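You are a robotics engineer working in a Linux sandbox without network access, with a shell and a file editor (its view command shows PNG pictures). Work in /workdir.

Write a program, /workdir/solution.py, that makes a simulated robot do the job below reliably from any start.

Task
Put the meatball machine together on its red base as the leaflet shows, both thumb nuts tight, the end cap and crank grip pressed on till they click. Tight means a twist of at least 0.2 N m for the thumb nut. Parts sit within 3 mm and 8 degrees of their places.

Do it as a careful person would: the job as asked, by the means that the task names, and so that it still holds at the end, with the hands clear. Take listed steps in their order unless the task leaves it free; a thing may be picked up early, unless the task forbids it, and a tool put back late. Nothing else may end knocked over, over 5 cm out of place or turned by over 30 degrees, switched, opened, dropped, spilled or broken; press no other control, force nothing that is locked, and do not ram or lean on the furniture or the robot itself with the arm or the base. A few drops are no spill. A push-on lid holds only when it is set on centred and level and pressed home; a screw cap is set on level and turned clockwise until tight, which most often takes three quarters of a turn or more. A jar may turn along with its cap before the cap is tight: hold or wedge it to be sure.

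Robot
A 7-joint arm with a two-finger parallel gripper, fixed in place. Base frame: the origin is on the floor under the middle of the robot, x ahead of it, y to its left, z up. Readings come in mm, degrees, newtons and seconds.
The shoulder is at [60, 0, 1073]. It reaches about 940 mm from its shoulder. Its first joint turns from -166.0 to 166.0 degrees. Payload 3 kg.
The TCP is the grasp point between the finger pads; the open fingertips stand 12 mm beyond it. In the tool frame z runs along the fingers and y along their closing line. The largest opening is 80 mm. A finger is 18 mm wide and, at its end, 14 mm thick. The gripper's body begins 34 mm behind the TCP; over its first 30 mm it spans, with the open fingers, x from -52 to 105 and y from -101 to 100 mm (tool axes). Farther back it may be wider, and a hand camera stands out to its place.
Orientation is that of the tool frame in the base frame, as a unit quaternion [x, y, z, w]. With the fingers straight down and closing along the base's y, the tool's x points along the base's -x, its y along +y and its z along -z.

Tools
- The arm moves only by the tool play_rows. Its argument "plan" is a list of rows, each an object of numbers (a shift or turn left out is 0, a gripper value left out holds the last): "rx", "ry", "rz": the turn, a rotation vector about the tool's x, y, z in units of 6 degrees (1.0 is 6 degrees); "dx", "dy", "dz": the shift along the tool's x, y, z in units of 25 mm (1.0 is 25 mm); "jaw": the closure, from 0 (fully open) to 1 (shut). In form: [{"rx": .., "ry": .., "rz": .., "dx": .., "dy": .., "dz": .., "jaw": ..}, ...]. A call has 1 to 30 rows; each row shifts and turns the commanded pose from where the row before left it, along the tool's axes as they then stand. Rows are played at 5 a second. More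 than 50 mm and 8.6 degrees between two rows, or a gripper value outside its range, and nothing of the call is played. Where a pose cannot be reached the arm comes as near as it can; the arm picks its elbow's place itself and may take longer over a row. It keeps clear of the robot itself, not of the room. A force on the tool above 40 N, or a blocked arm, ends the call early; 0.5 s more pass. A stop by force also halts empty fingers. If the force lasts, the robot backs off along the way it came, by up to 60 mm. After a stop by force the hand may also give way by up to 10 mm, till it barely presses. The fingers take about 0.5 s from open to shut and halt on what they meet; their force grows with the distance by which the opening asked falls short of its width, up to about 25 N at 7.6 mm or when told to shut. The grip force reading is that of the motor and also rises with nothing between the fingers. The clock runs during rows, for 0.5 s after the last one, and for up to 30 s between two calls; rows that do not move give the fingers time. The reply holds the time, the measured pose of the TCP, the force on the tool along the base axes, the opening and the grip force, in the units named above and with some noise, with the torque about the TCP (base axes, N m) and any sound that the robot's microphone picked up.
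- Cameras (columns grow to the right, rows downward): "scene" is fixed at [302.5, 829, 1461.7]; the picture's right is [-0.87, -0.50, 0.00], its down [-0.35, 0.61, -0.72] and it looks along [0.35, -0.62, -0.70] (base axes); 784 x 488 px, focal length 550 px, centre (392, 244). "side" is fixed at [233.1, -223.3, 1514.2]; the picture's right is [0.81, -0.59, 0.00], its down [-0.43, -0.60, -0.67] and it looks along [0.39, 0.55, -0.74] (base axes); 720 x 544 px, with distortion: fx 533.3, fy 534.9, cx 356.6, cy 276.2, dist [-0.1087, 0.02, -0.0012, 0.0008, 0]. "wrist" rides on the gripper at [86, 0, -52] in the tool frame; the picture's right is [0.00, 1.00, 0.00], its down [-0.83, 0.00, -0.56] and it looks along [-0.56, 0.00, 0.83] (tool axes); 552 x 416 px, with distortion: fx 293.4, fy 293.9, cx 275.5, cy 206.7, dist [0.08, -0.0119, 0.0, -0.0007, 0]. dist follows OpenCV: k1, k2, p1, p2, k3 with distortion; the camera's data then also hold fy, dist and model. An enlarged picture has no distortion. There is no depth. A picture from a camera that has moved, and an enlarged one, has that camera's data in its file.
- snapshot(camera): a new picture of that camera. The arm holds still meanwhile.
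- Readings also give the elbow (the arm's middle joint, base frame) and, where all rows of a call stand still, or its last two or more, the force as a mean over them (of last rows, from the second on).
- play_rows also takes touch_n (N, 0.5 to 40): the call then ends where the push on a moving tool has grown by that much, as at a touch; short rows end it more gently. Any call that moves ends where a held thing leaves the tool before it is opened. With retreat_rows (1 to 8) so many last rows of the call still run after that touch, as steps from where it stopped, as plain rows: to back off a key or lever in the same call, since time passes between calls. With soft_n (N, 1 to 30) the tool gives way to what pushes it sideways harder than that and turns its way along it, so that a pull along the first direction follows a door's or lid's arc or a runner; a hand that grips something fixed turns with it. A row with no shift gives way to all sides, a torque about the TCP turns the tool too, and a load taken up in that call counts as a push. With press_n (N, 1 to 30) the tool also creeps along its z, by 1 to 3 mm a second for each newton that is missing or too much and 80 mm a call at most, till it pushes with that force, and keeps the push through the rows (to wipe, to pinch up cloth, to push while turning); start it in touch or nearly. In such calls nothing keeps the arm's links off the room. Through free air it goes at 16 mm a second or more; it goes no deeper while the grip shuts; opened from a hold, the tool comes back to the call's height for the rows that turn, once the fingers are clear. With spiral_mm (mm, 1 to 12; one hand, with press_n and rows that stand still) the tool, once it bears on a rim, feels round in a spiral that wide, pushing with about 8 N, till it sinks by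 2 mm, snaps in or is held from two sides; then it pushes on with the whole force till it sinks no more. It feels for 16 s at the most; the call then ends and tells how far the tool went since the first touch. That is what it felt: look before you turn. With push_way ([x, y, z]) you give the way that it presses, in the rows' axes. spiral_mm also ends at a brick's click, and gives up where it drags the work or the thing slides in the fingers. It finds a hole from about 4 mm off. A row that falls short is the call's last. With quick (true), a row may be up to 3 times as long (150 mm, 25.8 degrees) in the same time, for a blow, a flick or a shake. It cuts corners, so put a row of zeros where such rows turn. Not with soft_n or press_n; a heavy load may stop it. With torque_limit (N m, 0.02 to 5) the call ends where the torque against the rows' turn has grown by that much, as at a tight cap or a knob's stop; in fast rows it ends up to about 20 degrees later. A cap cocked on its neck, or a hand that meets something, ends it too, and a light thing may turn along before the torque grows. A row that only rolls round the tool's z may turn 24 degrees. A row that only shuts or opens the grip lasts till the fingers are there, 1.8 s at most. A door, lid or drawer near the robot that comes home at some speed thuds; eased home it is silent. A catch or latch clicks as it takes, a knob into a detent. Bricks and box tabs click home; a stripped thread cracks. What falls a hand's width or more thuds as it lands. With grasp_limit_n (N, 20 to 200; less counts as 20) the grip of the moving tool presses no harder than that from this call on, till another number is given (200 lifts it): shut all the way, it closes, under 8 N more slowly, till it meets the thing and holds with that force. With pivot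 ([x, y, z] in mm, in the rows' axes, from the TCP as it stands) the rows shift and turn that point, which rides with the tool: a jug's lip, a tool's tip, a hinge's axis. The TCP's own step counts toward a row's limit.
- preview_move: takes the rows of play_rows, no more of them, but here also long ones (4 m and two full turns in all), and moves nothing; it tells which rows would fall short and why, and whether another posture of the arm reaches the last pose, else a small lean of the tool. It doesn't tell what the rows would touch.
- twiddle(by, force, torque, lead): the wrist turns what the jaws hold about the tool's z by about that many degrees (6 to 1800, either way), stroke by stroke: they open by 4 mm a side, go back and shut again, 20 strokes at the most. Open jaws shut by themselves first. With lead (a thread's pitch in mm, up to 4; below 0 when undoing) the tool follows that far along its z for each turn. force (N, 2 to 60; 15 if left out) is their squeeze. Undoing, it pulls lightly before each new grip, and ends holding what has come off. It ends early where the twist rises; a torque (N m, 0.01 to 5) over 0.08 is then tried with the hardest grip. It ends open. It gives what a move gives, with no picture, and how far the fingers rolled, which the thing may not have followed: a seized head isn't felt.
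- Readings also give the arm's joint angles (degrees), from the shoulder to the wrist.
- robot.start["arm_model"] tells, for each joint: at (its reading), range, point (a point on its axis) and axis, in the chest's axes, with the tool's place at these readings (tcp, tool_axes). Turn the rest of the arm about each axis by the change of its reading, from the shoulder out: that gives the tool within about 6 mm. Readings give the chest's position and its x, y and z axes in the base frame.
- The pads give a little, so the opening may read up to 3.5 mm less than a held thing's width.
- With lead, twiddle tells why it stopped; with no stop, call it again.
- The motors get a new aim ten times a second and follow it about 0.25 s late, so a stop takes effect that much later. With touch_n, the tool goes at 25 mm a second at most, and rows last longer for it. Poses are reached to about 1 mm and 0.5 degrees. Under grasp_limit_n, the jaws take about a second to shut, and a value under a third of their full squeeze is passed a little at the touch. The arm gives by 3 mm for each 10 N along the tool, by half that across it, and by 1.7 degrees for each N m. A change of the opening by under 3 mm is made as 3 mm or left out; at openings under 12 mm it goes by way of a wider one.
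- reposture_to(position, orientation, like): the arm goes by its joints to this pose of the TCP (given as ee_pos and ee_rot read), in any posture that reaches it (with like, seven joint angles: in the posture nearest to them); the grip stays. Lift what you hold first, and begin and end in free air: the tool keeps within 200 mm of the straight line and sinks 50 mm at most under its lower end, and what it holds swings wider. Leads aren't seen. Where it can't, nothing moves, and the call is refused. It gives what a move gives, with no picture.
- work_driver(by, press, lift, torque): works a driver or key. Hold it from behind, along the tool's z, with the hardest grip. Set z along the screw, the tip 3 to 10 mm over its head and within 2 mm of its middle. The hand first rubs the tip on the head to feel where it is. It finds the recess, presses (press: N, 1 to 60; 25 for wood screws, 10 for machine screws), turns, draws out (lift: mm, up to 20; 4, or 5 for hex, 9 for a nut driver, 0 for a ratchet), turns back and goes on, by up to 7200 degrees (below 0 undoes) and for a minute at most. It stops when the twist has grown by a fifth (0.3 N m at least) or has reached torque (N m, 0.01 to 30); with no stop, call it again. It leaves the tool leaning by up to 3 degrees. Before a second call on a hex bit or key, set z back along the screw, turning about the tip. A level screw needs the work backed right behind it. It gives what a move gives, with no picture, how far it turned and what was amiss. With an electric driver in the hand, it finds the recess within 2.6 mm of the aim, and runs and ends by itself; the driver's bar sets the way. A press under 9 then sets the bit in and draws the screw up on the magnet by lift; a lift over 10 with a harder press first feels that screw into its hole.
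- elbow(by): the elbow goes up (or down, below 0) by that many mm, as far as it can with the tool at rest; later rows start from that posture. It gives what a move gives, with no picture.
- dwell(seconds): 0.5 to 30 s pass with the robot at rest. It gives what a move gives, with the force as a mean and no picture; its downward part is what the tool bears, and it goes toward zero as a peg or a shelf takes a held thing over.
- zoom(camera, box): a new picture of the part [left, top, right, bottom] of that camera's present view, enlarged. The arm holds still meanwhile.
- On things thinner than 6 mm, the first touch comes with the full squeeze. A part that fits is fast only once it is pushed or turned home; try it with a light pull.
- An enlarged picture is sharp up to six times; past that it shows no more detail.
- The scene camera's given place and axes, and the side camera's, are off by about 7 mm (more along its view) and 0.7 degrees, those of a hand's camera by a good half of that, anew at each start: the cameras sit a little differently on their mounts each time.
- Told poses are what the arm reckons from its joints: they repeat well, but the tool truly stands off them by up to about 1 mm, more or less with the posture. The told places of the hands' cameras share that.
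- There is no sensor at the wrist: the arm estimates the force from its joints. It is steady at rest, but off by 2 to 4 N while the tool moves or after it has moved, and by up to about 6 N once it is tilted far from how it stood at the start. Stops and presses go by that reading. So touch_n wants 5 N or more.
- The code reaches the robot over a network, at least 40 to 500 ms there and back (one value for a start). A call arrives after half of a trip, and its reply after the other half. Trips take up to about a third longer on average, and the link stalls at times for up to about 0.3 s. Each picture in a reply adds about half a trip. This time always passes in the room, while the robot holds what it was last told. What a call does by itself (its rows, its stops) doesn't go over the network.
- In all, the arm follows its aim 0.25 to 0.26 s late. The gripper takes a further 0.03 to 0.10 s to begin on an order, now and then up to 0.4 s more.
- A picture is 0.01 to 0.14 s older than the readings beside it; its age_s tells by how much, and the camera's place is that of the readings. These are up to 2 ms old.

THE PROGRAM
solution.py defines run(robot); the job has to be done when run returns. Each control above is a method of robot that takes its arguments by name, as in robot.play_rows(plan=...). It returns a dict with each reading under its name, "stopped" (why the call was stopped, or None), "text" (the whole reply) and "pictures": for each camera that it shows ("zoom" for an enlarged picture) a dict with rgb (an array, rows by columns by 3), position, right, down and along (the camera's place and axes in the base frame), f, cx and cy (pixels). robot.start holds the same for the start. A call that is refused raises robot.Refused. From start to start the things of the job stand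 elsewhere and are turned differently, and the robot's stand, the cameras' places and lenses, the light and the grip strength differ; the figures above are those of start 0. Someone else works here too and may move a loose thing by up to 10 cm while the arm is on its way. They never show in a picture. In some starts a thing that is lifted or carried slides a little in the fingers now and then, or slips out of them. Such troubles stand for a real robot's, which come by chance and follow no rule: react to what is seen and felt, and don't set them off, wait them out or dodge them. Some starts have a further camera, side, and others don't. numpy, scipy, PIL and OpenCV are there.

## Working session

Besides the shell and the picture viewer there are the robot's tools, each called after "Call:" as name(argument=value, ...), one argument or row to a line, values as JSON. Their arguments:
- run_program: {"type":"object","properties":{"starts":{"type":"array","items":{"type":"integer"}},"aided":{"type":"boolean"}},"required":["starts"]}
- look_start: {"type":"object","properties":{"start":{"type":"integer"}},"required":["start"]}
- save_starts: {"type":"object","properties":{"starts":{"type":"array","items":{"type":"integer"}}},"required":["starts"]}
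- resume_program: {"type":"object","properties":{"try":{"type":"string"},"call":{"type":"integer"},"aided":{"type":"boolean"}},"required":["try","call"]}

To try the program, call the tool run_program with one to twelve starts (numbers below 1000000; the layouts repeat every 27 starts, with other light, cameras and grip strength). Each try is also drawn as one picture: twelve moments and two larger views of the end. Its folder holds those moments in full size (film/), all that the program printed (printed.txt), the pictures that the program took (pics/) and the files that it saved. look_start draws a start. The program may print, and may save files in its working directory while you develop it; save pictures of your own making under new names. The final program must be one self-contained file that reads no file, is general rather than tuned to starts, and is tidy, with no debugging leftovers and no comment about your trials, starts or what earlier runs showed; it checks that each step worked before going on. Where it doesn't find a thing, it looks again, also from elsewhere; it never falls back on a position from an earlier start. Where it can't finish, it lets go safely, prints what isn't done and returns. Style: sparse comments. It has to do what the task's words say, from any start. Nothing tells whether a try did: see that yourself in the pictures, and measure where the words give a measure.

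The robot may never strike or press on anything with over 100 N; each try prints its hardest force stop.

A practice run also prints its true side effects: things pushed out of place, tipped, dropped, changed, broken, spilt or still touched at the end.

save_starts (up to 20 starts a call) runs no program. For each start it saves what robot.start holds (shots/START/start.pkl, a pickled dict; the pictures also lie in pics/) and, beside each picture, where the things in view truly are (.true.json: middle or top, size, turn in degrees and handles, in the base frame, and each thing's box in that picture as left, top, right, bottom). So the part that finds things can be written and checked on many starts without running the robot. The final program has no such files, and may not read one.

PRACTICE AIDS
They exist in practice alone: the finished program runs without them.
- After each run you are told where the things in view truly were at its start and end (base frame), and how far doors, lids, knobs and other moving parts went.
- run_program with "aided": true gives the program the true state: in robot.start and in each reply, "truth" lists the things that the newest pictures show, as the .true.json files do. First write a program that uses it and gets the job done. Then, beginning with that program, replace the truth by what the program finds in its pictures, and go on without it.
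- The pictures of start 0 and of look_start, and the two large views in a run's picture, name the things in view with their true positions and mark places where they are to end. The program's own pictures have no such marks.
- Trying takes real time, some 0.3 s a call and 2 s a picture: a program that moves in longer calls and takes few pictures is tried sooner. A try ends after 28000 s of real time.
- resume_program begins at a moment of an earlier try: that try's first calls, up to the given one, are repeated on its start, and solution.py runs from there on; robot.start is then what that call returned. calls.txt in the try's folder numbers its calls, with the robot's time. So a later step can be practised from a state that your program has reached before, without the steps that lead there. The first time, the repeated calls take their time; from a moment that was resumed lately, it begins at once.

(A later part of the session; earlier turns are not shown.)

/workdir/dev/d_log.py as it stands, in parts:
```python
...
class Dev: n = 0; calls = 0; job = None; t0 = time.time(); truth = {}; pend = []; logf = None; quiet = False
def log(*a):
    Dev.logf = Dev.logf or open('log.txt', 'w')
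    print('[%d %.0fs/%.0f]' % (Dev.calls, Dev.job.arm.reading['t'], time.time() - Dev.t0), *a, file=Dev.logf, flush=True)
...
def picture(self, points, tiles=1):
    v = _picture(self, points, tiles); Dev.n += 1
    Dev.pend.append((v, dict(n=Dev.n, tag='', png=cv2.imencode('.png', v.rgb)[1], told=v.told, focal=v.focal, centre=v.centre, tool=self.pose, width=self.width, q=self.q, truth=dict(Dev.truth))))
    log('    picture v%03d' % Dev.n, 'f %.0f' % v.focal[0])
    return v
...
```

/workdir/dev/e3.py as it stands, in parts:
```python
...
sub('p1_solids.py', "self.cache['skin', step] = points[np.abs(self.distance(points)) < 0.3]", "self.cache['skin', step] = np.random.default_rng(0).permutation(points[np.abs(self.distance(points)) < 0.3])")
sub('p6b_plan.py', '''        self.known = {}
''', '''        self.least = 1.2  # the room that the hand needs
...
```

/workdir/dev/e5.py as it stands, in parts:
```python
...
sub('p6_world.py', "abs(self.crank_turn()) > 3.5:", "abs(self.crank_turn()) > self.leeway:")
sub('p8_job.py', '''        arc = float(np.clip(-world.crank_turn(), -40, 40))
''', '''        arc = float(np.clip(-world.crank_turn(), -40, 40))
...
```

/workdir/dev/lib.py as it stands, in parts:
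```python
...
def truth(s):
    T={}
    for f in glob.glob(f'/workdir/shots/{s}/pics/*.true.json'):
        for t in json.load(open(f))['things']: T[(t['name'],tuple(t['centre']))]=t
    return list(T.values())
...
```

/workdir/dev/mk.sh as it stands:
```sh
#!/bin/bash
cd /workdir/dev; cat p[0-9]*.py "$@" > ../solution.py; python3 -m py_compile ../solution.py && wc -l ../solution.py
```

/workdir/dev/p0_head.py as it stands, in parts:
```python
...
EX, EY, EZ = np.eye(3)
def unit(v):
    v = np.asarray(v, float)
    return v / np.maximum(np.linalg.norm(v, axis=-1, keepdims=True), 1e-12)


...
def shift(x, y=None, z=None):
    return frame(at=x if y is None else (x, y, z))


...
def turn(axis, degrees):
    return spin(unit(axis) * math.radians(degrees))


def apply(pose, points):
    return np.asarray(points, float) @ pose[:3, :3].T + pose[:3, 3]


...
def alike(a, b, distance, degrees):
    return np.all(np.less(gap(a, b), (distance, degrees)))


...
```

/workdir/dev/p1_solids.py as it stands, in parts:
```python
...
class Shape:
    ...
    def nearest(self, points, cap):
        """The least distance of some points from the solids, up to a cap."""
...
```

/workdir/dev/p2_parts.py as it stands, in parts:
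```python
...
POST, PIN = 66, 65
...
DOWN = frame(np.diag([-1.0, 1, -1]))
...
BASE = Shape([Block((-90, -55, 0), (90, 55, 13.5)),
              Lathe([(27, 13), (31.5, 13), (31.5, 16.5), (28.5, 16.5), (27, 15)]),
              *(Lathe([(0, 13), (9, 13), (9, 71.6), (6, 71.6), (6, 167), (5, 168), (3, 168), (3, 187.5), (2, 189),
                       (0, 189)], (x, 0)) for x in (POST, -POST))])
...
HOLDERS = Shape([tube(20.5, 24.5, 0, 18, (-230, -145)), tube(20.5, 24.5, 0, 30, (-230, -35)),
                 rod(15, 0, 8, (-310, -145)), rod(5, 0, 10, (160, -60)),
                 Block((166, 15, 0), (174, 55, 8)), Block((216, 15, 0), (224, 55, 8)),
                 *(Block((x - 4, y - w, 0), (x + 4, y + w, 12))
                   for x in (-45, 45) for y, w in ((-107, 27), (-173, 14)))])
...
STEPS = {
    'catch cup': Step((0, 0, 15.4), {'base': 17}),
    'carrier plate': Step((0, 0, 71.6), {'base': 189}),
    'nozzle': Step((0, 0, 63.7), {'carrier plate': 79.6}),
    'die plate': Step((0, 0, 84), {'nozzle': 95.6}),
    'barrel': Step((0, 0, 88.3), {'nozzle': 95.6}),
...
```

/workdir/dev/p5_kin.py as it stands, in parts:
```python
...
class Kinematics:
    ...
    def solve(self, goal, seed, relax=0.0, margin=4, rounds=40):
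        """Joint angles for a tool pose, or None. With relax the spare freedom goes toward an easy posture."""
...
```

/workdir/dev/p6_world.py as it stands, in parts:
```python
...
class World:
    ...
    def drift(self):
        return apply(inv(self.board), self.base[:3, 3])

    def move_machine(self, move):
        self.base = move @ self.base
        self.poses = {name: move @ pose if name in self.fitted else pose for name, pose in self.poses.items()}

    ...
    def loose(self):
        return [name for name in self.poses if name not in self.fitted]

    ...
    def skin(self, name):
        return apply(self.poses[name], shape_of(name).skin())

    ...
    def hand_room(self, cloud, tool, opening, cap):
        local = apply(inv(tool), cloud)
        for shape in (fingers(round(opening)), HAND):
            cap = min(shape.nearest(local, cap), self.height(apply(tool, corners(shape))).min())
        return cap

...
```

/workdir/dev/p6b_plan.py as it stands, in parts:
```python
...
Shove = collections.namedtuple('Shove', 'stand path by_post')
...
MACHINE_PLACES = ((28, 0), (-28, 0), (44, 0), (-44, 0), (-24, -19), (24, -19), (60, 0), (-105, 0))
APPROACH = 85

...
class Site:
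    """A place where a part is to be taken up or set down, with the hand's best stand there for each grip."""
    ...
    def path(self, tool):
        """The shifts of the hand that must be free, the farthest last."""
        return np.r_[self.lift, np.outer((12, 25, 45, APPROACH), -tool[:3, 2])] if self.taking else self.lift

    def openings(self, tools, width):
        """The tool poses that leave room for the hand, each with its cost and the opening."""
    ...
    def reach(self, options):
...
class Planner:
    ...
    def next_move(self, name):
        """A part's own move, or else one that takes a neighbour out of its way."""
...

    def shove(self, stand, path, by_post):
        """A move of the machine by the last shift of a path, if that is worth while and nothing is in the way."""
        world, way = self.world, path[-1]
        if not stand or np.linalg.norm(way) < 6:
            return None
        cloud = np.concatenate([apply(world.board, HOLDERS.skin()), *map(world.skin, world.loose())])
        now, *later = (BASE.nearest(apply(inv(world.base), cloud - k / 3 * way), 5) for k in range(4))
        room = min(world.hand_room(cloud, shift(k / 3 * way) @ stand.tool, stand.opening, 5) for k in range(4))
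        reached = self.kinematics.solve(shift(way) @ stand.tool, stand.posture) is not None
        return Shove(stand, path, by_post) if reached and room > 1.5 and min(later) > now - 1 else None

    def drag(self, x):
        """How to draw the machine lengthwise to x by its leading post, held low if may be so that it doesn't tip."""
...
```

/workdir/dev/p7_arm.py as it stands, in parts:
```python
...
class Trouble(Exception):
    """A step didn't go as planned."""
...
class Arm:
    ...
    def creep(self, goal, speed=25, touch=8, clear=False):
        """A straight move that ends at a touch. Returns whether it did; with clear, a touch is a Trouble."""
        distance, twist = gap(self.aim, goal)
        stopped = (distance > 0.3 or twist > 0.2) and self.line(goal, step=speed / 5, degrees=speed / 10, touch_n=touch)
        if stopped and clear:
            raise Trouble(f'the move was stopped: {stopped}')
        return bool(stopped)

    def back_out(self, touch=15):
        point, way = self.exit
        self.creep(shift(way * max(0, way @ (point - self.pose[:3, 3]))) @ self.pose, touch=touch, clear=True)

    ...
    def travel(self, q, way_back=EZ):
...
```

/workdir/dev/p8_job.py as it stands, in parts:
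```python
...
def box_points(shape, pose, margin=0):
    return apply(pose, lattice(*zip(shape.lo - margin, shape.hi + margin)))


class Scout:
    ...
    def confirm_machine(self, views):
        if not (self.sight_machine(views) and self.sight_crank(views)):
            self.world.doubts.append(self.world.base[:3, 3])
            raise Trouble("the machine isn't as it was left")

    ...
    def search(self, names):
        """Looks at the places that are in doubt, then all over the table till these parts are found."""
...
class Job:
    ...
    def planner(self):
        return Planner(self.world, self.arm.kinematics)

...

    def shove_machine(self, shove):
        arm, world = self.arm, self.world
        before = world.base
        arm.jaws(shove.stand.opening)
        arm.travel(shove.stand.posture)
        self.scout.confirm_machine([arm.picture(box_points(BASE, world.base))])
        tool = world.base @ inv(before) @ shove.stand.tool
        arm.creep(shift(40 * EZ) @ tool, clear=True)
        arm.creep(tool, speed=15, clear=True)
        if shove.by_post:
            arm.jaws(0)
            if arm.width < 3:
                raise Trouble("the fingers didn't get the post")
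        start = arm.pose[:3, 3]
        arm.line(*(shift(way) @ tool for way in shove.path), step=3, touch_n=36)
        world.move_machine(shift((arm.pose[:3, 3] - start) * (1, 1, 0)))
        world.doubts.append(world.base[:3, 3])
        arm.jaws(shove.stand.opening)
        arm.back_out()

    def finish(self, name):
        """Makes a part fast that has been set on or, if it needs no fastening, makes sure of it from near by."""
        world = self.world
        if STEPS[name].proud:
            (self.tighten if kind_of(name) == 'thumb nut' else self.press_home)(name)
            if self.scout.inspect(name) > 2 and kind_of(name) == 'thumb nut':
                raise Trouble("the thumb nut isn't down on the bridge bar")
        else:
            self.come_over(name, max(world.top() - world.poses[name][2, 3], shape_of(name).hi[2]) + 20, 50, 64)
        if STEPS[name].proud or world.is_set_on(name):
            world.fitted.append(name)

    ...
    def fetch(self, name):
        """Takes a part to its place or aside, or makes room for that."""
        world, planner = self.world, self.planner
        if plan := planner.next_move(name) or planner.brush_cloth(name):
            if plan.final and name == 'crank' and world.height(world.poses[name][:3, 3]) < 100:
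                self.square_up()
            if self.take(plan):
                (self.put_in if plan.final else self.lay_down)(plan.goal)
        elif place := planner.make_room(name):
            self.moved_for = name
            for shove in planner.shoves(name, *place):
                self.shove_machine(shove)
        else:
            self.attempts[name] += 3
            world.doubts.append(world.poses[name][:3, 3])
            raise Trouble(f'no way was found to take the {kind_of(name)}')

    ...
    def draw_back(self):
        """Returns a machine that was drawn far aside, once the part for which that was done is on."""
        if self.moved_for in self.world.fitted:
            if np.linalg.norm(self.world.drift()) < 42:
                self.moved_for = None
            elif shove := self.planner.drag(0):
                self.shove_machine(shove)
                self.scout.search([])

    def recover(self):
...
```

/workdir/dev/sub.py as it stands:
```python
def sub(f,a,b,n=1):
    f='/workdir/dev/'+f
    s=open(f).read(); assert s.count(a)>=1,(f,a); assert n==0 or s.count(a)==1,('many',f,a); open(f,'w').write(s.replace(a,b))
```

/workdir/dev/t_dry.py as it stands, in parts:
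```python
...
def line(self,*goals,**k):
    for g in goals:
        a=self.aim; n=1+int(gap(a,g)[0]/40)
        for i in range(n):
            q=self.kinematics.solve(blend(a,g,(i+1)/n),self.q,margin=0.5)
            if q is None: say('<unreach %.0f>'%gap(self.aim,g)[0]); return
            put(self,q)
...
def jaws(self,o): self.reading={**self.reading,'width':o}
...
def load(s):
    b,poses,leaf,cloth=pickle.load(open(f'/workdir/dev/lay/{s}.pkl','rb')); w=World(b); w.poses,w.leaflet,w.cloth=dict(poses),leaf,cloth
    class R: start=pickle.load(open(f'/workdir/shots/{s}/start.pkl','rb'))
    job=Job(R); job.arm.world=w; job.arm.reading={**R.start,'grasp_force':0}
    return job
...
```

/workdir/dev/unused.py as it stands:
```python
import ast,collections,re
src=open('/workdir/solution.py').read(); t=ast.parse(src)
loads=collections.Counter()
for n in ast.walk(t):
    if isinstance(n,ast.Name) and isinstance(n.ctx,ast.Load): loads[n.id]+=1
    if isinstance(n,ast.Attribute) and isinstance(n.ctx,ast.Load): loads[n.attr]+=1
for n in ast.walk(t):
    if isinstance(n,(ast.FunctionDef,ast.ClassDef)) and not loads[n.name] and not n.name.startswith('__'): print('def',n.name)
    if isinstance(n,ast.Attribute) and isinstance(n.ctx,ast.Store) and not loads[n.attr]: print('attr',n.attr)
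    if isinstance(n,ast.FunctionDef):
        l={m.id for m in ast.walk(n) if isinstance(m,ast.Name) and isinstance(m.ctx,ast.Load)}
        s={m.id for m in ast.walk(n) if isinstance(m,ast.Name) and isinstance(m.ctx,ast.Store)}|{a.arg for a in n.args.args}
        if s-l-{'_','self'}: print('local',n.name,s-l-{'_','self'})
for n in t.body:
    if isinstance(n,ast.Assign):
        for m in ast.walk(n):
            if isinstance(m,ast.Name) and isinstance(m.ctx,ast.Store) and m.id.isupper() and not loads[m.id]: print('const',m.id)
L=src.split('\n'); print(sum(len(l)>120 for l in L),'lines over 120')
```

```bash
cd $(ls -d /workdir/runs/*_start23 | tail -1); pwd; cut -c1-190 log.txt | grep -v picture | head -48; cat /tmp/d1.txt
```

```text
/workdir/runs/044_start23
[92 130s/0] RESUMED /workdir/runs/039_start23/state0092.pkl
[92 130s/0] PLAN 44 True
[92 130s/0]   DRAG [ 31.1 -31.2   0. ] True
[93 131s/1]     play_rows 1 {} (313.8 30.1 82.1 | -3.7 -18.6 yaw 79) F [0.2 2.1 0.9] Tz 0.06 w 51.8  
[94 138s/8]     reposture_to 0 {} (66.4 -0.4 320.0 | -43.6 43.9 yaw 135) F [ 2.   3.7 -1.7] Tz 0.22 w 51.8  {'dq': np.float64(2.1), 'q': array([ 33.,   8.,  18., 125., 119.,  44.,  40.])}
[95 140s/9]     reposture_to 0 {} (66.1 -0.1 100.2 | -43.7 43.9 yaw 135) F [ 1.   3.  -2.7] Tz 0.22 w 51.8  {'dq': np.float64(1.7), 'q': array([ 34.,  35.,  14., 120., 128.,  55.,  15.])}
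[96 140s/10]   sight True 0.59/1350 moved [ 0.1 -0.9 -0.5] total [ 0.1 -0.9 -0.5] -0.0
[97 141s/11]     play_rows 1 {'touch_n': 8} (65.7 0.7 100.5 | -43.8 43.7 yaw 135) F [ 1.3  3.  -2.7] Tz 0.26 w 51.8  
[98 144s/14]     play_rows 14 {'touch_n': 8} (65.7 0.3 60.0 | -43.8 43.7 yaw 135) F [-1.2  4.7 -2.5] Tz 0.14 w 51.8  
[99 145s/16]     play_rows 1 {} (65.7 0.5 60.1 | -43.9 43.8 yaw 135) F [-1.   4.8 -2.5] Tz 0.14 w 17.8  
[100 149s/34]     play_rows 17 {'touch_n': 36} (102.7 -0.2 59.7 | -44.4 43.2 yaw 136) F [-9.5 11.1 -0.7] Tz 0.26 w 17.8  
[101 151s/37]     play_rows 1 {} (65.8 0.4 59.7 | -44.4 43.2 yaw 136) F [-0.1  5.  -0.8] Tz 0.23 w 49.8  
[102 153s/39]     play_rows 9 {'touch_n': 15} (65.6 0.5 101.2 | -44.4 43.3 yaw 135) F [ 0.1  3.  -1.9] Tz 0.13 w 49.8  
[102 153s/39]   DRAGGED [37.2 -1.5 -0.5]
[103 153s/40]   sight True 0.59/1353 moved [-0.5 -0.7 -0.1] total [36.7 -2.3 -0.6] 0.9
[103 153s/40] TRUE [([389.0, 563.0, 844.0], -44.0)]
[103 153s/40] PLAN 10 True
[103 153s/40]   DRAG [-19.1  18.6  -0. ] True
[104 154s/41]     play_rows 1 {} (66.2 0.2 101.0 | -43.4 44.2 yaw 134) F [ 0.3  3.  -2.2] Tz 0.15 w 49.8  
[105 156s/43]     reposture_to 0 {} (65.9 0.6 321.1 | -43.5 44.1 yaw 135) F [ 0.4  3.4 -2.5] Tz 0.15 w 49.8  {'dq': np.float64(0.6), 'q': array([ 30.,   7.,  17., 126., 114.,  48.,  42.])}
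[106 160s/46]     reposture_to 0 {} (-66.0 -0.1 231.6 | -0.1 -0.0 yaw -165) F [-0.1  1.   1. ] Tz 0.04 w 49.8  {'dq': np.float64(1.0), 'q': array([66., 26., -1., 96.,  1., 58., 94.])}
[107 160s/47]   sight True 0.50/2127 moved [ 0.4 -0.   0.4] total [37.1 -2.3 -0.2] 0.9
[108 160s/48]     play_rows 1 {'touch_n': 8} (-66.5 -0.3 231.1 | -0.1 -0.0 yaw -165) F [0.  1.  0.9] Tz 0.03 w 49.8  
[109 164s/51]     play_rows 14 {'touch_n': 8} (-66.5 -0.1 191.1 | -0.1 -0.0 yaw -165) F [ 0.1  3.3 -1.1] Tz 0.03 w 49.8  
[110 165s/54]     play_rows 1 {} (-66.5 -0.4 191.1 | -0.1 -0.0 yaw -165) F [-2.5  1.6 -0.8] Tz -0.04 w 5.2  
[111 168s/63]     play_rows 11 {'touch_n': 36} (-88.2 0.1 191.2 | 0.3 -0.3 yaw -165) F [ 2.2 -7.5  3. ] Tz 0.02 w 5.5  
[112 169s/66]     play_rows 1 {} (-66.7 -0.1 191.4 | 0.4 -0.1 yaw -165) F [-0.3  1.6 -0.2] Tz 0.02 w 49.5  
[113 171s/68]     play_rows 8 {'touch_n': 15} (-67.2 -0.5 229.8 | 0.4 -0.1 yaw -165) F [-0.5  0.9 -1.7] Tz 0.18 w 49.5  
[113 171s/68]   DRAGGED [15.3 -2.  -0.2]
[114 171s/69]   sight False 0.14/2145 0.19/2139 moved [ 0. -0.  0.] total [15.3 -2.  -0.2] 0.9
[114 171s/69] RECOVER
[115 173s/70]     dwell 0 {'seconds': 0.5} (-67.2 -0.5 229.6 | 0.4 -0.1 yaw -165) F [-0.5  0.9 -1.6] Tz 0.18 w 49.5  
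[116 173s/71]     play_rows 1 {'touch_n': 25} (-67.2 -0.5 230.8 | 0.4 -0.1 yaw -165) F [-1.4  0.6 -1.2] Tz 0.01 w 49.5  
[116 173s/71] PLAN 44 True
[116 173s/71]   DRAG [ 20.6 -20.    0. ] True
[117 174s/72]     play_rows 1 {} (-67.2 -0.5 230.6 | 0.4 -0.1 yaw -165) F [-1.4  0.6 -1.3] Tz 0.02 w 49.5  
[118 178s/76]     reposture_to 0 {} (66.0 0.1 319.5 | -43.8 43.7 yaw 134) F [-1.9  3.5 -2.1] Tz -0.15 w 49.5  {'dq': np.float64(5.4), 'q': array([ 38.,   7.,  10., 125., 117.,  47.,  42.])}
[119 180s/78]     reposture_to 0 {} (66.5 10.7 194.9 | -44.5 43.1 yaw 134) F [ 0.2  3.7 -1.2] Tz 0.17 w 49.5 the force on the tool passed its limit at 147 N (the readings are from after the 
[119 180s/78]   TROUBLE in shove_machine the arm didn't get there: the force on the tool passed its limit at 147 N (the readings are from after the stop); the commanded pose is now the measu
[119 180s/78] RECOVER
[120 181s/79]     dwell 0 {'seconds': 0.5} (66.2 10.8 195.3 | -44.5 43.1 yaw 134) F [ 0.   3.5 -1.8] Tz 0.14 w 49.5  
[120 181s/79] PLAN 44 True
[120 181s/79]   DRAG [ 20.6 -20.    0. ] True
[121 182s/80]     play_rows 1 {} (66.2 10.8 195.3 | -44.5 43.1 yaw 134) F [ 0.1  3.5 -1.7] Tz 0.14 w 49.5  
[122 183s/82]     reposture_to 0 {} (65.4 0.3 230.3 | -43.8 43.7 yaw 135) F [ 0.6  2.8 -1.7] Tz 0.17 w 49.5  {'dq': np.float64(2.6), 'q': array([ 31.,  18.,  17., 125., 121.,  49.,  29.])}
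[123 184s/84]     reposture_to 0 {} (65.9 4.4 172.5 | -44.2 43.3 yaw 133) F [ 0.5  2.7 -2.3] Tz 0.23 w 49.5 the force on the tool passed its limit at 374 N (the readings are from after the s
[123 184s/84]   TROUBLE in shove_machine the arm didn't get there: the force on the tool passed its limit at 374 N (the readings are from after the stop); the commanded pose is now the measu
[123 184s/84] RECOVER
```

```bash
cd /workdir/dev; export OMP_NUM_THREADS=1 OPENBLAS_NUM_THREADS=1; cat /tmp/d1.txt; python3 - <<'EOF'
from sub import sub
s=open('p6b_plan.py').read()
a=s.index("    def shove(self")
s=s[:a]+'''    def shove(self, axis, to):
        """How to move the machine along an axis: pushed at its edge, or drawn by a post, low so that it doesn't tip."""
        world, length = self.world, to - self.world.drift()[axis]
        ahead = world.base @ turn(EZ, 90 * axis + 180 * (length < 0))
        way = abs(length) * ahead[:3, 0]
        cloud = np.concatenate([apply(world.board, HOLDERS.skin()), *map(world.skin, world.loose())])
        now, *later = (BASE.nearest(apply(inv(world.base), cloud - k / 3 * way), 5) for k in range(4))
        if abs(length) < 6 or min(later) < now - 1:
            return None
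        pushes = [ahead @ shift(-BASE.hi[axis] - 5, 0, 7.5) @ turn(EY, -lean) @ shift(-9, 0, 12) @ turn(EZ, yaw) @ DOWN
                  for lean in (0, 8, 13, 16) for yaw in (0, 180)]
        pulls = [world.base @ shift(math.copysign(POST, length), 0, 60) @ turn(EZ, yaw) @ DOWN @ turn(EY, 78)
                 for yaw in range(-135, -44, 15)]
        site = Site(world, self.kinematics, 'thumb nut 1', world.base, EZ, True)
        for tools, by_post, slack in ((pushes, False, 9), (pulls, True, 6))[:2 - axis]:
            stand, stroke = site.reach(site.openings(np.array(tools), 36)), way + slack * unit(way)
            if (stand and self.kinematics.solve(shift(stroke) @ stand.tool, stand.posture) is not None
                    and all(world.hand_room(cloud, shift(k / 3 * stroke) @ stand.tool, stand.opening, 5) > 1.5
                            for k in range(4))):
                return Shove(stand, (stroke, way), by_post)
        return None

    def shoves(self, place):
        """The moves that take the machine to a place, each planned when the last has been made."""
        return filter(None, (self.shove(axis, place[axis]) for axis in (1, 0)))

    def make_room(self, name):
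        """A place for the machine, at which a part that lies behind it can be got at."""
        for place in MACHINE_PLACES:
            after = Planner(copy.copy(self.world), self.kinematics)
            for shove in after.shoves(place):
                after.world.move_machine(shift(shove.path[-1]))
            if after.world.base is not self.world.base and after.next_move(name):
                return place
        return None


'''
open('p6b_plan.py','w').write(s)
s=open('p8_job.py').read()
a=s.index("    def shove_machine"); b=s.index("    def finish")
s=s[:a]+'''    def shove_machine(self, shove):
        arm, world = self.arm, self.world
        before, tool = world.base, shove.stand.tool
        arm.jaws(shove.stand.opening)
        arm.travel(shove.stand.posture, -tool[:3, 2])
        self.scout.confirm_machine([arm.picture(box_points(BASE, before))])
        world.doubts.append(before[:3, 3])
        if not alike(before, world.base, 6, 3):
            raise Trouble("the machine isn't as it was left")
        arm.creep(tool, speed=15, clear=True)
        if shove.by_post:
            arm.jaws(0)
            if arm.width < 12:
                raise Trouble("the fingers didn't get the post")
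        arm.line(*(shift(way) @ tool for way in shove.path), step=3, touch_n=36)
        world.move_machine(shift((arm.pose - tool)[:3, 3] * (1, 1, 0)) @ before @ inv(world.base))
        arm.jaws(shove.stand.opening)
        arm.back_out()
        self.scout.search([])

'''+s[b:]
open('p8_job.py','w').write(s)
sub('p8_job.py',"planner.shoves(name, *place)","planner.shoves(place)")
sub('p8_job.py',"""self.planner.drag(0):
                self.shove_machine(shove)
                self.scout.search([])
""","""self.planner.shove(0, 0):
                self.shove_machine(shove)
""")
EOF
cat > d_drag2.py <<'EOF'
def adv(self, name):
    self.attempts.update({n: 99 for n in STEPS})
    for axis, x in ((0, 44), (0, 10), (0, -24), (1, -19)):
        sh = self.planner.shove(axis, x)
        log('PLAN', axis, x, sh is not None)
        if sh:
            self.shove_machine(sh)
            log('TRUE', [(t['centre'], t['yaw']) for t in Dev.truth.get('machine base', [])])
Job.advance = adv
EOF
cat > t_b26.py <<'EOF'
from t_dry import *
for lay in (26,1,23):
    job=load(lay); w=job.world; K=job.arm.kinematics
    if lay==23: w.poses['feed spindle']=Planner(w,K).next_move('feed spindle').goal
    for ax,x in ((0,28),(0,-28),(0,44),(1,-19),(0,60)):
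        sh=Planner(w,K).shove(ax,x); print(lay,ax,x,sh and (sh.by_post,(inv(w.base)@sh.stand.tool)[:3,3].round(),(inv(w.base)@sh.stand.tool)[:3,2].round(2),round(sh.stand.cost,1),sh.stand.posture.round()))
    w.move_machine(shift(44*w.base[:3,0])); sh=Planner(w.before('hopper'),K).shove(0,0); print('back',sh and sh.by_post)
EOF
./mk.sh; python3 unused.py; timeout 300 python3 t_b26.py; grep -n -B1 -A6 "def alike" p*.py; grep -n -A32 "def travel" p7_arm.py; ./mk.sh d_log.py d_drag2.py
```

```text
2442 ../solution.py
0 lines over 120
26 0 28 (True, array([66.,  0., 60.]), array([-0.69,  0.69, -0.21]), np.float64(4.4), array([ 23.,  38.,  12., 120., 115.,  60.,  17.]))
26 0 -28 None
26 0 44 (True, array([66.,  0., 60.]), array([-0.69,  0.69, -0.21]), np.float64(4.4), array([ 23.,  38.,  12., 120., 115.,  60.,  17.]))
26 1 -19 None
26 0 60 (True, array([66.,  0., 60.]), array([-0.69,  0.69, -0.21]), np.float64(4.4), array([ 23.,  38.,  12., 120., 115.,  60.,  17.]))
back None
1 0 28 (True, array([66., -0., 60.]), array([-0.69,  0.69, -0.21]), np.float64(4.7), array([ 38.,  33.,   8., 130., 131.,  63.,  11.]))
1 0 -28 None
1 0 44 (True, array([66., -0., 60.]), array([-0.69,  0.69, -0.21]), np.float64(4.7), array([ 38.,  33.,   8., 130., 131.,  63.,  11.]))
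1 1 -19 None
1 0 60 (True, array([66., -0., 60.]), array([-0.69,  0.69, -0.21]), np.float64(4.7), array([ 38.,  33.,   8., 130., 131.,  63.,  11.]))
back None
23 0 28 (True, array([66., -0., 60.]), array([-0.69,  0.69, -0.21]), np.float64(4.6), array([ 31.,  33.,   9., 130., 124.,  64.,  12.]))
23 0 -28 None
23 0 44 (True, array([66., -0., 60.]), array([-0.69,  0.69, -0.21]), np.float64(4.6), array([ 31.,  33.,   9., 130., 124.,  64.,  12.]))
23 1 -19 (False, array([ 0., 71., 17.]), array([-0.  , -0.22, -0.97]), np.float64(3.0), array([ 42.,  74.,  47.,  42., -40.,  88.,  26.]))
23 0 60 (True, array([66., -0., 60.]), array([-0.69,  0.69, -0.21]), np.float64(4.6), array([ 31.,  33.,   9., 130., 124.,  64.,  12.]))
back None
p0_head.py-80-
p0_head.py:81:def alike(a, b, distance, degrees):
p0_head.py-82-    return np.all(np.less(gap(a, b), (distance, degrees)))
p0_head.py-83-
p0_head.py-84-
p0_head.py-85-def heading(pose):
p0_head.py-86-    return math.degrees(math.atan2(pose[1, 0], pose[0, 0]))
p0_head.py-87-
185:    def travel(self, q, way_back=EZ):
186-        self.exit = np.zeros(3), EZ
187-        try:
188-            for via in self.route(q):
189-                self.repose(via)
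190-        except Refusal:
191-            self.kinematics.refused.append(q)
192-            raise
193-        self.exit = self.aim[:3, 3], way_back
194-
195-    def effort(self, q):
196-        return np.abs((q - self.q) * (1.3, 1.3, 1.3, 1, 1, 1, 1)).max() / 90 + self.kinematics.strain(q)
197-
198-    def vantage(self, target, directions, distances):
199-        """The easiest posture from which the hand camera sees the target from one of these directions."""
200-        cloud, options = self.world.cloud(), []
201-        for distance in distances:
202-            for way, roll in itertools.product(directions, range(0, 360, 40)):
203-                camera = shift(target + unit(way) * distance) @ swing(EZ, -unit(way)) @ turn(EZ, roll) @ turn(EX, -8)
204-                tool = camera @ inv(self.camera)
205-                if angle(tool[:3, 2], -EZ) < 50:
206-                    options.append((gap(tool, self.pose)[1] / 90 + gap(tool, self.pose)[0] / 600, tool))
207-            found = []
208-            for _, tool in sorted(options, key=lambda o: o[0]):
209-                if self.world.hand_room(cloud, tool, 80, 30) >= 30:
210-                    found += [q for q in self.kinematics.postures(tool)[:1] if self.room(cloud, q, 30) >= 25]
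211-                if len(found) >= 5:
212-                    break
213-            if found:
214-                return min(found, key=self.effort)
215-            options = []
216-        return None
217-
2584 ../solution.py
```

```bash
cd /workdir/dev; export OMP_NUM_THREADS=1 OPENBLAS_NUM_THREADS=1; cat /tmp/d1.txt; python3 - <<'EOF'
from sub import sub
s=open('p6b_plan.py').read()
a=s.index("        pushes = [ahead"); b=s.index("            if (stand and self.kinematics.solve(shift(stroke)")
s=s[:a]+'''        if axis:
            tools = [ahead @ shift(-BASE.hi[1] - 5, 0, 7.5) @ turn(EY, -lean) @ shift(-9, 0, 12) @ turn(EZ, yaw) @ DOWN
                     for lean in (0, 8, 13, 16) for yaw in (0, 180)]
        else:
            tools = [world.base @ shift(x, 0, 60) @ turn(EZ, yaw) @ DOWN @ turn(EY, 78)
                     for x in (POST, -POST) for yaw in range(-135, -44, 15)]
        site, stroke = Site(world, self.kinematics, 'thumb nut 1', world.base, EZ, True), way + SLACK[axis] * unit(way)
        stand = site.reach(option for option in site.openings(np.array(tools), 36) if all(
            world.hand_room(cloud, shift(k / 3 * stroke) @ option[1], option[2], 5) > 1.5 for k in range(4)))
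        reached = stand and self.kinematics.solve(shift(stroke) @ stand.tool, stand.posture) is not None
        return Shove(stand, (stroke, way), not axis) if reached else None

'''+s[s.index("    def shoves(self"):]
open('p6b_plan.py','w').write(s)
sub('p6b_plan.py','"""How to move the machine along an axis: pushed at its edge, or drawn by a post, low so that it doesn\'t tip."""',
 '"""How to move the machine: along x by a post, held low so that it doesn\'t tip; along y by a push at its edge."""')
sub('p6b_plan.py',"APPROACH = 85","SLACK = (6, 9)  # how much farther the hand goes than the machine, along x and y\nAPPROACH = 85")
EOF
./mk.sh; python3 unused.py;  awk 'length>120' ../solution.py; timeout 300 python3 t_b26.py; ./mk.sh d_log.py d_drag2.py; pkill -f t_dry; (timeout 1500 python3 t_dry.py 26 23 1 > /tmp/d1.txt 2>&1 &)
```

```text
26 FAIL 351s ASIDE-nkgrip 7.4 DRAG [28. -0.] 0 ASIDE-ngbush 5.0 tchcup 0.7 rplate 2.4 nozzle 1.5 eplate 4.2 barrel 0.8 pindle 10.2 hopper 4.4 dgebar 2.5 ngbush 1.2 ASIDE-nut1 2.3 nut1 1.6 nut2 1.4 crank 5.0 DRAG [-105.    0.] 0 ASIDE-endcap 7.1 ASIDE-endcap 4.4 STOP the end cap couldn't be fitted
23 ok 164s ASIDE-pindle 8.4w39.2 DRAG [  0. -19.] 0 DRAG [-24. -19.] 0 ASIDE-ngbush 5.4 tchcup 0.7 rplate 2.2 nozzle 2.3 eplate 4.5 barrel 0.6 pindle 6.6 hopper 4.5 dgebar 2.6 ngbush 6.3 ASIDE-nut1 2.0 nut1 1.6 nut2 1.6 crank 3.1 endcap 1.5 nkgrip 5.3
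2442 ../solution.py
1 lines over 120
        """How to move the machine: along x by a post, held low so that it doesn't tip; along y by a push at its edge."""
26 0 28 (True, array([66.,  0., 60.]), array([-0.69,  0.69, -0.21]), np.float64(4.4), array([ 23.,  38.,  12., 120., 115.,  60.,  17.]))
26 0 -28 (True, array([66.,  0., 60.]), array([-0.69,  0.69, -0.21]), np.float64(4.4), array([ 23.,  38.,  12., 120., 115.,  60.,  17.]))
26 0 44 (True, array([66.,  0., 60.]), array([-0.69,  0.69, -0.21]), np.float64(4.4), array([ 23.,  38.,  12., 120., 115.,  60.,  17.]))
26 1 -19 None
26 0 60 (True, array([66.,  0., 60.]), array([-0.69,  0.69, -0.21]), np.float64(4.4), array([ 23.,  38.,  12., 120., 115.,  60.,  17.]))
back None
1 0 28 (True, array([66., -0., 60.]), array([-0.69,  0.69, -0.21]), np.float64(4.7), array([ 38.,  33.,   8., 130., 131.,  63.,  11.]))
1 0 -28 (True, array([66., -0., 60.]), array([-0.69,  0.69, -0.21]), np.float64(4.7), array([ 38.,  33.,   8., 130., 131.,  63.,  11.]))
1 0 44 (True, array([66., -0., 60.]), array([-0.69,  0.69, -0.21]), np.float64(4.7), array([ 38.,  33.,   8., 130., 131.,  63.,  11.]))
1 1 -19 None
1 0 60 (True, array([66., -0., 60.]), array([-0.69,  0.69, -0.21]), np.float64(4.7), array([ 38.,  33.,   8., 130., 131.,  63.,  11.]))
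back None
23 0 28 (True, array([66., -0., 60.]), array([-0.69,  0.69, -0.21]), np.float64(4.6), array([ 31.,  33.,   9., 130., 124.,  64.,  12.]))
23 0 -28 (True, array([66., -0., 60.]), array([-0.69,  0.69, -0.21]), np.float64(4.6), array([ 31.,  33.,   9., 130., 124.,  64.,  12.]))
23 0 44 (True, array([66., -0., 60.]), array([-0.69,  0.69, -0.21]), np.float64(4.6), array([ 31.,  33.,   9., 130., 124.,  64.,  12.]))
23 1 -19 (False, array([ 0., 71., 17.]), array([-0.  , -0.22, -0.97]), np.float64(3.0), array([ 42.,  74.,  47.,  42., -40.,  88.,  26.]))
23 0 60 (True, array([66., -0., 60.]), array([-0.69,  0.69, -0.21]), np.float64(4.6), array([ 31.,  33.,   9., 130., 124.,  64.,  12.]))
back None
2584 ../solution.py
```

Call:
resume_program(
  try="036_start23",
  call=92,
  aided=true,
)

```text
start 23: the program ran to its end; ended at 250 s after 93 calls; force stops 0; side effects: none; picture: runs/045_start23/film.png
truly, at the start (base frame, mm): catch cup middle [181.0, 594.0, 767.0], turned 133.0 degrees; carrier plate middle [289.0, 515.0, 766.0], turned -45.0 degrees; nozzle middle [105.0, 805.0, 766.0], turned 123.0 degrees; die plate middle [31.0, 735.0, 764.0], turned -79.0 degrees; barrel middle [214.0, 699.0, 776.0], turned 70.0 degrees; feed spindle middle [352.0, 642.0, 781.0], turned 95.0 degrees; hopper middle [289.0, 783.0, 765.0], turned 161.0 degrees; bridge bar middle [242.0, 468.0, 766.0], turned -45.0 degrees; bearing bush middle [488.0, 685.0, 752.0], turned -39.0 degrees; crank middle [552.0, 528.0, 767.0], turned -122.0 degrees; thumb nut middle [352.0, 406.0, 757.0], turned 67.0 degrees; thumb nut middle [496.0, 577.0, 757.0], turned -122.0 degrees; end cap middle [453.0, 264.0, 758.0], turned -54.0 degrees; crank grip middle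 [488.0, 331.0, 761.0], turned 100.0 degrees; machine base middle [364.0, 590.0, 844.0], turned -45.0 degrees; blue work board middle [339.0, 566.0, 760.0], turned -45.0 degrees
truly, at the end (base frame, mm): catch cup middle [180.0, 595.0, 767.0], turned 133.0 degrees; carrier plate middle [287.0, 516.0, 766.0], turned -45.0 degrees; nozzle middle [103.0, 805.0, 766.0], turned 123.0 degrees; die plate middle [29.0, 736.0, 764.0], turned -79.0 degrees; barrel middle [213.0, 700.0, 776.0], turned 71.0 degrees; feed spindle middle [590.0, 379.0, 765.0], turned 96.0 degrees; hopper middle [287.0, 784.0, 765.0], turned 161.0 degrees; bridge bar middle [241.0, 469.0, 766.0], turned -45.0 degrees; bearing bush middle [488.0, 685.0, 752.0], turned -39.0 degrees; crank middle [551.0, 528.0, 767.0], turned -122.0 degrees; thumb nut middle [351.0, 407.0, 757.0], turned 67.0 degrees; thumb nut middle [495.0, 578.0, 757.0], turned -121.0 degrees; end cap middle [451.0, 265.0, 758.0], turned -54.0 degrees; crank grip middle [486.0, 332.0, 761.0], turned 100.0 degrees; machine base middle [346.0, 596.0, 844.0], turned -43.0 degrees; machine leaflet middle [620.0, 755.0, 873.0], turned -53.0 degrees
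Stopped: the catch cup couldn't be fitted.
Not fitted: catch cup, carrier plate, nozzle, die plate, barrel, feed spindle, hopper, bridge bar, bearing bush, thumb nut 1, thumb nut 2, crank, end cap, crank grip.
fitted 0 robot 250 s, real 202 s
```

```bash
cd $(ls -d /workdir/runs/*_start23 | tail -1); pwd; cut -c1-170 log.txt | grep  "PLAN\|TRUE\|DRAGGED\|sight\|touch_n': 36\|TROUBLE\|CRASH" | head -48; cat /tmp/d1.txt
```

```text
/workdir/runs/045_start23
[92 130s/0] PLAN 0 44 True
[97 140s/10]   sight True 0.47/2067 moved [ 0.2 -1.  -0.5] total [ 0.2 -1.  -0.5] 0.0
[100 152s/40]     play_rows 20 {'touch_n': 36} (107.8 -0.1 60.1 | -44.1 43.4 yaw 136) F [-6.2  4.1 -3.3] Tz 0.07 w 17.8  
[123 170s/66]   sight True 0.59/7896 moved [-0.5 -0.6 -0.4] total [41.5 -1.6 -0.4] 1.9
[123 170s/67]   DRAGGED [41.5 -1.6 -0.4]
[123 170s/67] TRUE [([392.0, 560.0, 844.0], -43.0)]
[123 170s/67] PLAN 0 10 True
[127 177s/76]   sight True 0.48/2064 moved [-0.2 -0.8 -0.1] total [41.3 -2.4 -0.5] 2.0
[130 188s/100]     play_rows 16 {'touch_n': 36} (40.4 0.2 59.3 | -43.1 44.3 yaw 135) F [ 6.8 -0.3 -1.3] Tz 0.03 w 17.8  
[153 207s/131]   sight True 0.58/7785 moved [ 2.8 -2.   0.3] total [18.6 -4.9 -0.1] 2.0
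[153 207s/132]   DRAGGED [18.6 -4.9 -0.1]
[153 207s/132] TRUE [([374.0, 574.0, 844.0], -43.0)]
[153 207s/132] PLAN 0 -24 True
[157 215s/141]   sight True 0.48/2061 moved [-0.5 -0.7 -0.3] total [18.2 -5.6 -0.4] 2.1
[160 227s/169]     play_rows 20 {'touch_n': 36} (27.1 1.1 58.9 | -43.2 44.1 yaw 134) F [ 4.4  2.4 -0.9] Tz 0.18 w 18.0  
[183 246s/197]   sight True 0.57/7686 moved [ 3.8 -3.4  0.9] total [-16.8  -9.2   0.8] 2.2
[183 246s/198]   DRAGGED [-16.8  -9.2   0.8]
[183 246s/198] TRUE [([346.0, 596.0, 844.0], -43.0)]
[183 246s/198] PLAN 1 -19 False
```

```bash
cd /workdir/dev; ls -la; cat /tmp/d1.txt; pgrep -fa t_dry; wc -l p[0-9]*.py
```

```text
total 684
drwxr-xr-x  3 agent agent   4096 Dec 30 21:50 .
drwxr-xr-x 12 agent agent   4096 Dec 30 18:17 ..
-rw-r--r--  1 agent agent    589 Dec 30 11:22 d_cloth.py
-rw-r--r--  1 agent agent   1902 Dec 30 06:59 d_drag.py
-rw-r--r--  1 agent agent    377 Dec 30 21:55 d_drag2.py
-rw-r--r--  1 agent agent    455 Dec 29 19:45 d_exp.py
-rw-r--r--  1 agent agent    805 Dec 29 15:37 d_leaf.py
-rw-r--r--  1 agent agent   9437 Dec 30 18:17 d_log.py
-rw-r--r--  1 agent agent    199 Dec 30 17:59 d_stop.py
-rw-r--r--  1 agent agent   1349 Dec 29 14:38 d_survey.py
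-rw-r--r--  1 agent agent   7295 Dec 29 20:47 e1.py
-rw-r--r--  1 agent agent   3274 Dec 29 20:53 e2.py
-rw-r--r--  1 agent agent   1045 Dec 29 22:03 e3.py
-rw-r--r--  1 agent agent   1416 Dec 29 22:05 e4.py
-rw-r--r--  1 agent agent   1833 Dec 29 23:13 e5.py
-rw-r--r--  1 agent agent 119493 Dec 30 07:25 final_v1.txt
-rw-r--r--  1 agent agent 121679 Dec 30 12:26 final_v2.txt
-rw-r--r--  1 agent agent 123587 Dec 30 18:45 final_v3.txt
-rw-r--r--  1 agent agent   3732 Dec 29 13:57 geo.py
drwxr-xr-x  2 agent agent   4096 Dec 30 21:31 lay
-rwxr-xr-x  1 agent agent    677 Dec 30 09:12 lg.sh
-rw-r--r--  1 agent agent   6007 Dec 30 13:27 lib.py
-rwxr-xr-x  1 agent agent    128 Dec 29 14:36 mk.sh
-rw-r--r--  1 agent agent    635 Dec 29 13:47 mont.py
-rw-r--r--  1 agent agent   1058 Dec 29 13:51 ortho.py
-rw-r--r--  1 agent agent   2076 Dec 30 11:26 p0_head.py
-rw-r--r--  1 agent agent   9241 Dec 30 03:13 p1_solids.py
-rw-r--r--  1 agent agent   9068 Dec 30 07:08 p2_parts.py
-rw-r--r--  1 agent agent   5307 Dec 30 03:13 p3_view.py
-rw-r--r--  1 agent agent   1572 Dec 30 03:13 p4a_base.py
-rw-r--r--  1 agent agent   5552 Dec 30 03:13 p4b_fit.py
-rw-r--r--  1 agent agent  12203 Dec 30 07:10 p4c_search.py
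-rw-r--r--  1 agent agent   5001 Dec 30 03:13 p5_kin.py
-rw-r--r--  1 agent agent   9233 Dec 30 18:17 p6_world.py
-rw-r--r--  1 agent agent  16580 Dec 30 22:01 p6b_plan.py
-rw-r--r--  1 agent agent  12432 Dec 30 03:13 p7_arm.py
-rw-r--r--  1 agent agent  35395 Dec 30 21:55 p8_job.py
-rw-r--r--  1 agent agent   3789 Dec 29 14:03 shapes0.py
-rw-r--r--  1 agent agent    171 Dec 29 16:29 sub.py
-rw-r--r--  1 agent agent    531 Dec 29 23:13 t.py
-rw-r--r--  1 agent agent    657 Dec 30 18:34 t_b23.py
-rw-r--r--  1 agent agent    562 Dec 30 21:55 t_b26.py
-rw-r--r--  1 agent agent    726 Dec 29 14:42 t_cal.py
-rw-r--r--  1 agent agent    940 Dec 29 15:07 t_det.py
-rw-r--r--  1 agent agent   4367 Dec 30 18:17 t_dry.py
-rw-r--r--  1 agent agent    695 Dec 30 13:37 t_lay.py
-rw-r--r--  1 agent agent    882 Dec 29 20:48 t_or.py
-rw-r--r--  1 agent agent   1338 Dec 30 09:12 t_plan.py
-rw-r--r--  1 agent agent   1387 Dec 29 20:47 t_tr.py
-rw-r--r--  1 agent agent   1595 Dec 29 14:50 t_true.py
-rw-r--r--  1 agent agent   1161 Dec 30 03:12 unused.py
-rw-r--r--  1 agent agent   3357 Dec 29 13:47 xlib.py
13738 timeout 1500 python3 t_dry.py 26 23 1
    92 p0_head.py
   188 p1_solids.py
   144 p2_parts.py
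    99 p3_view.py
    33 p4a_base.py
   100 p4b_fit.py
   235 p4c_search.py
   103 p5_kin.py
   183 p6_world.py
   290 p6b_plan.py
   265 p7_arm.py
   710 p8_job.py
  2442 total
```

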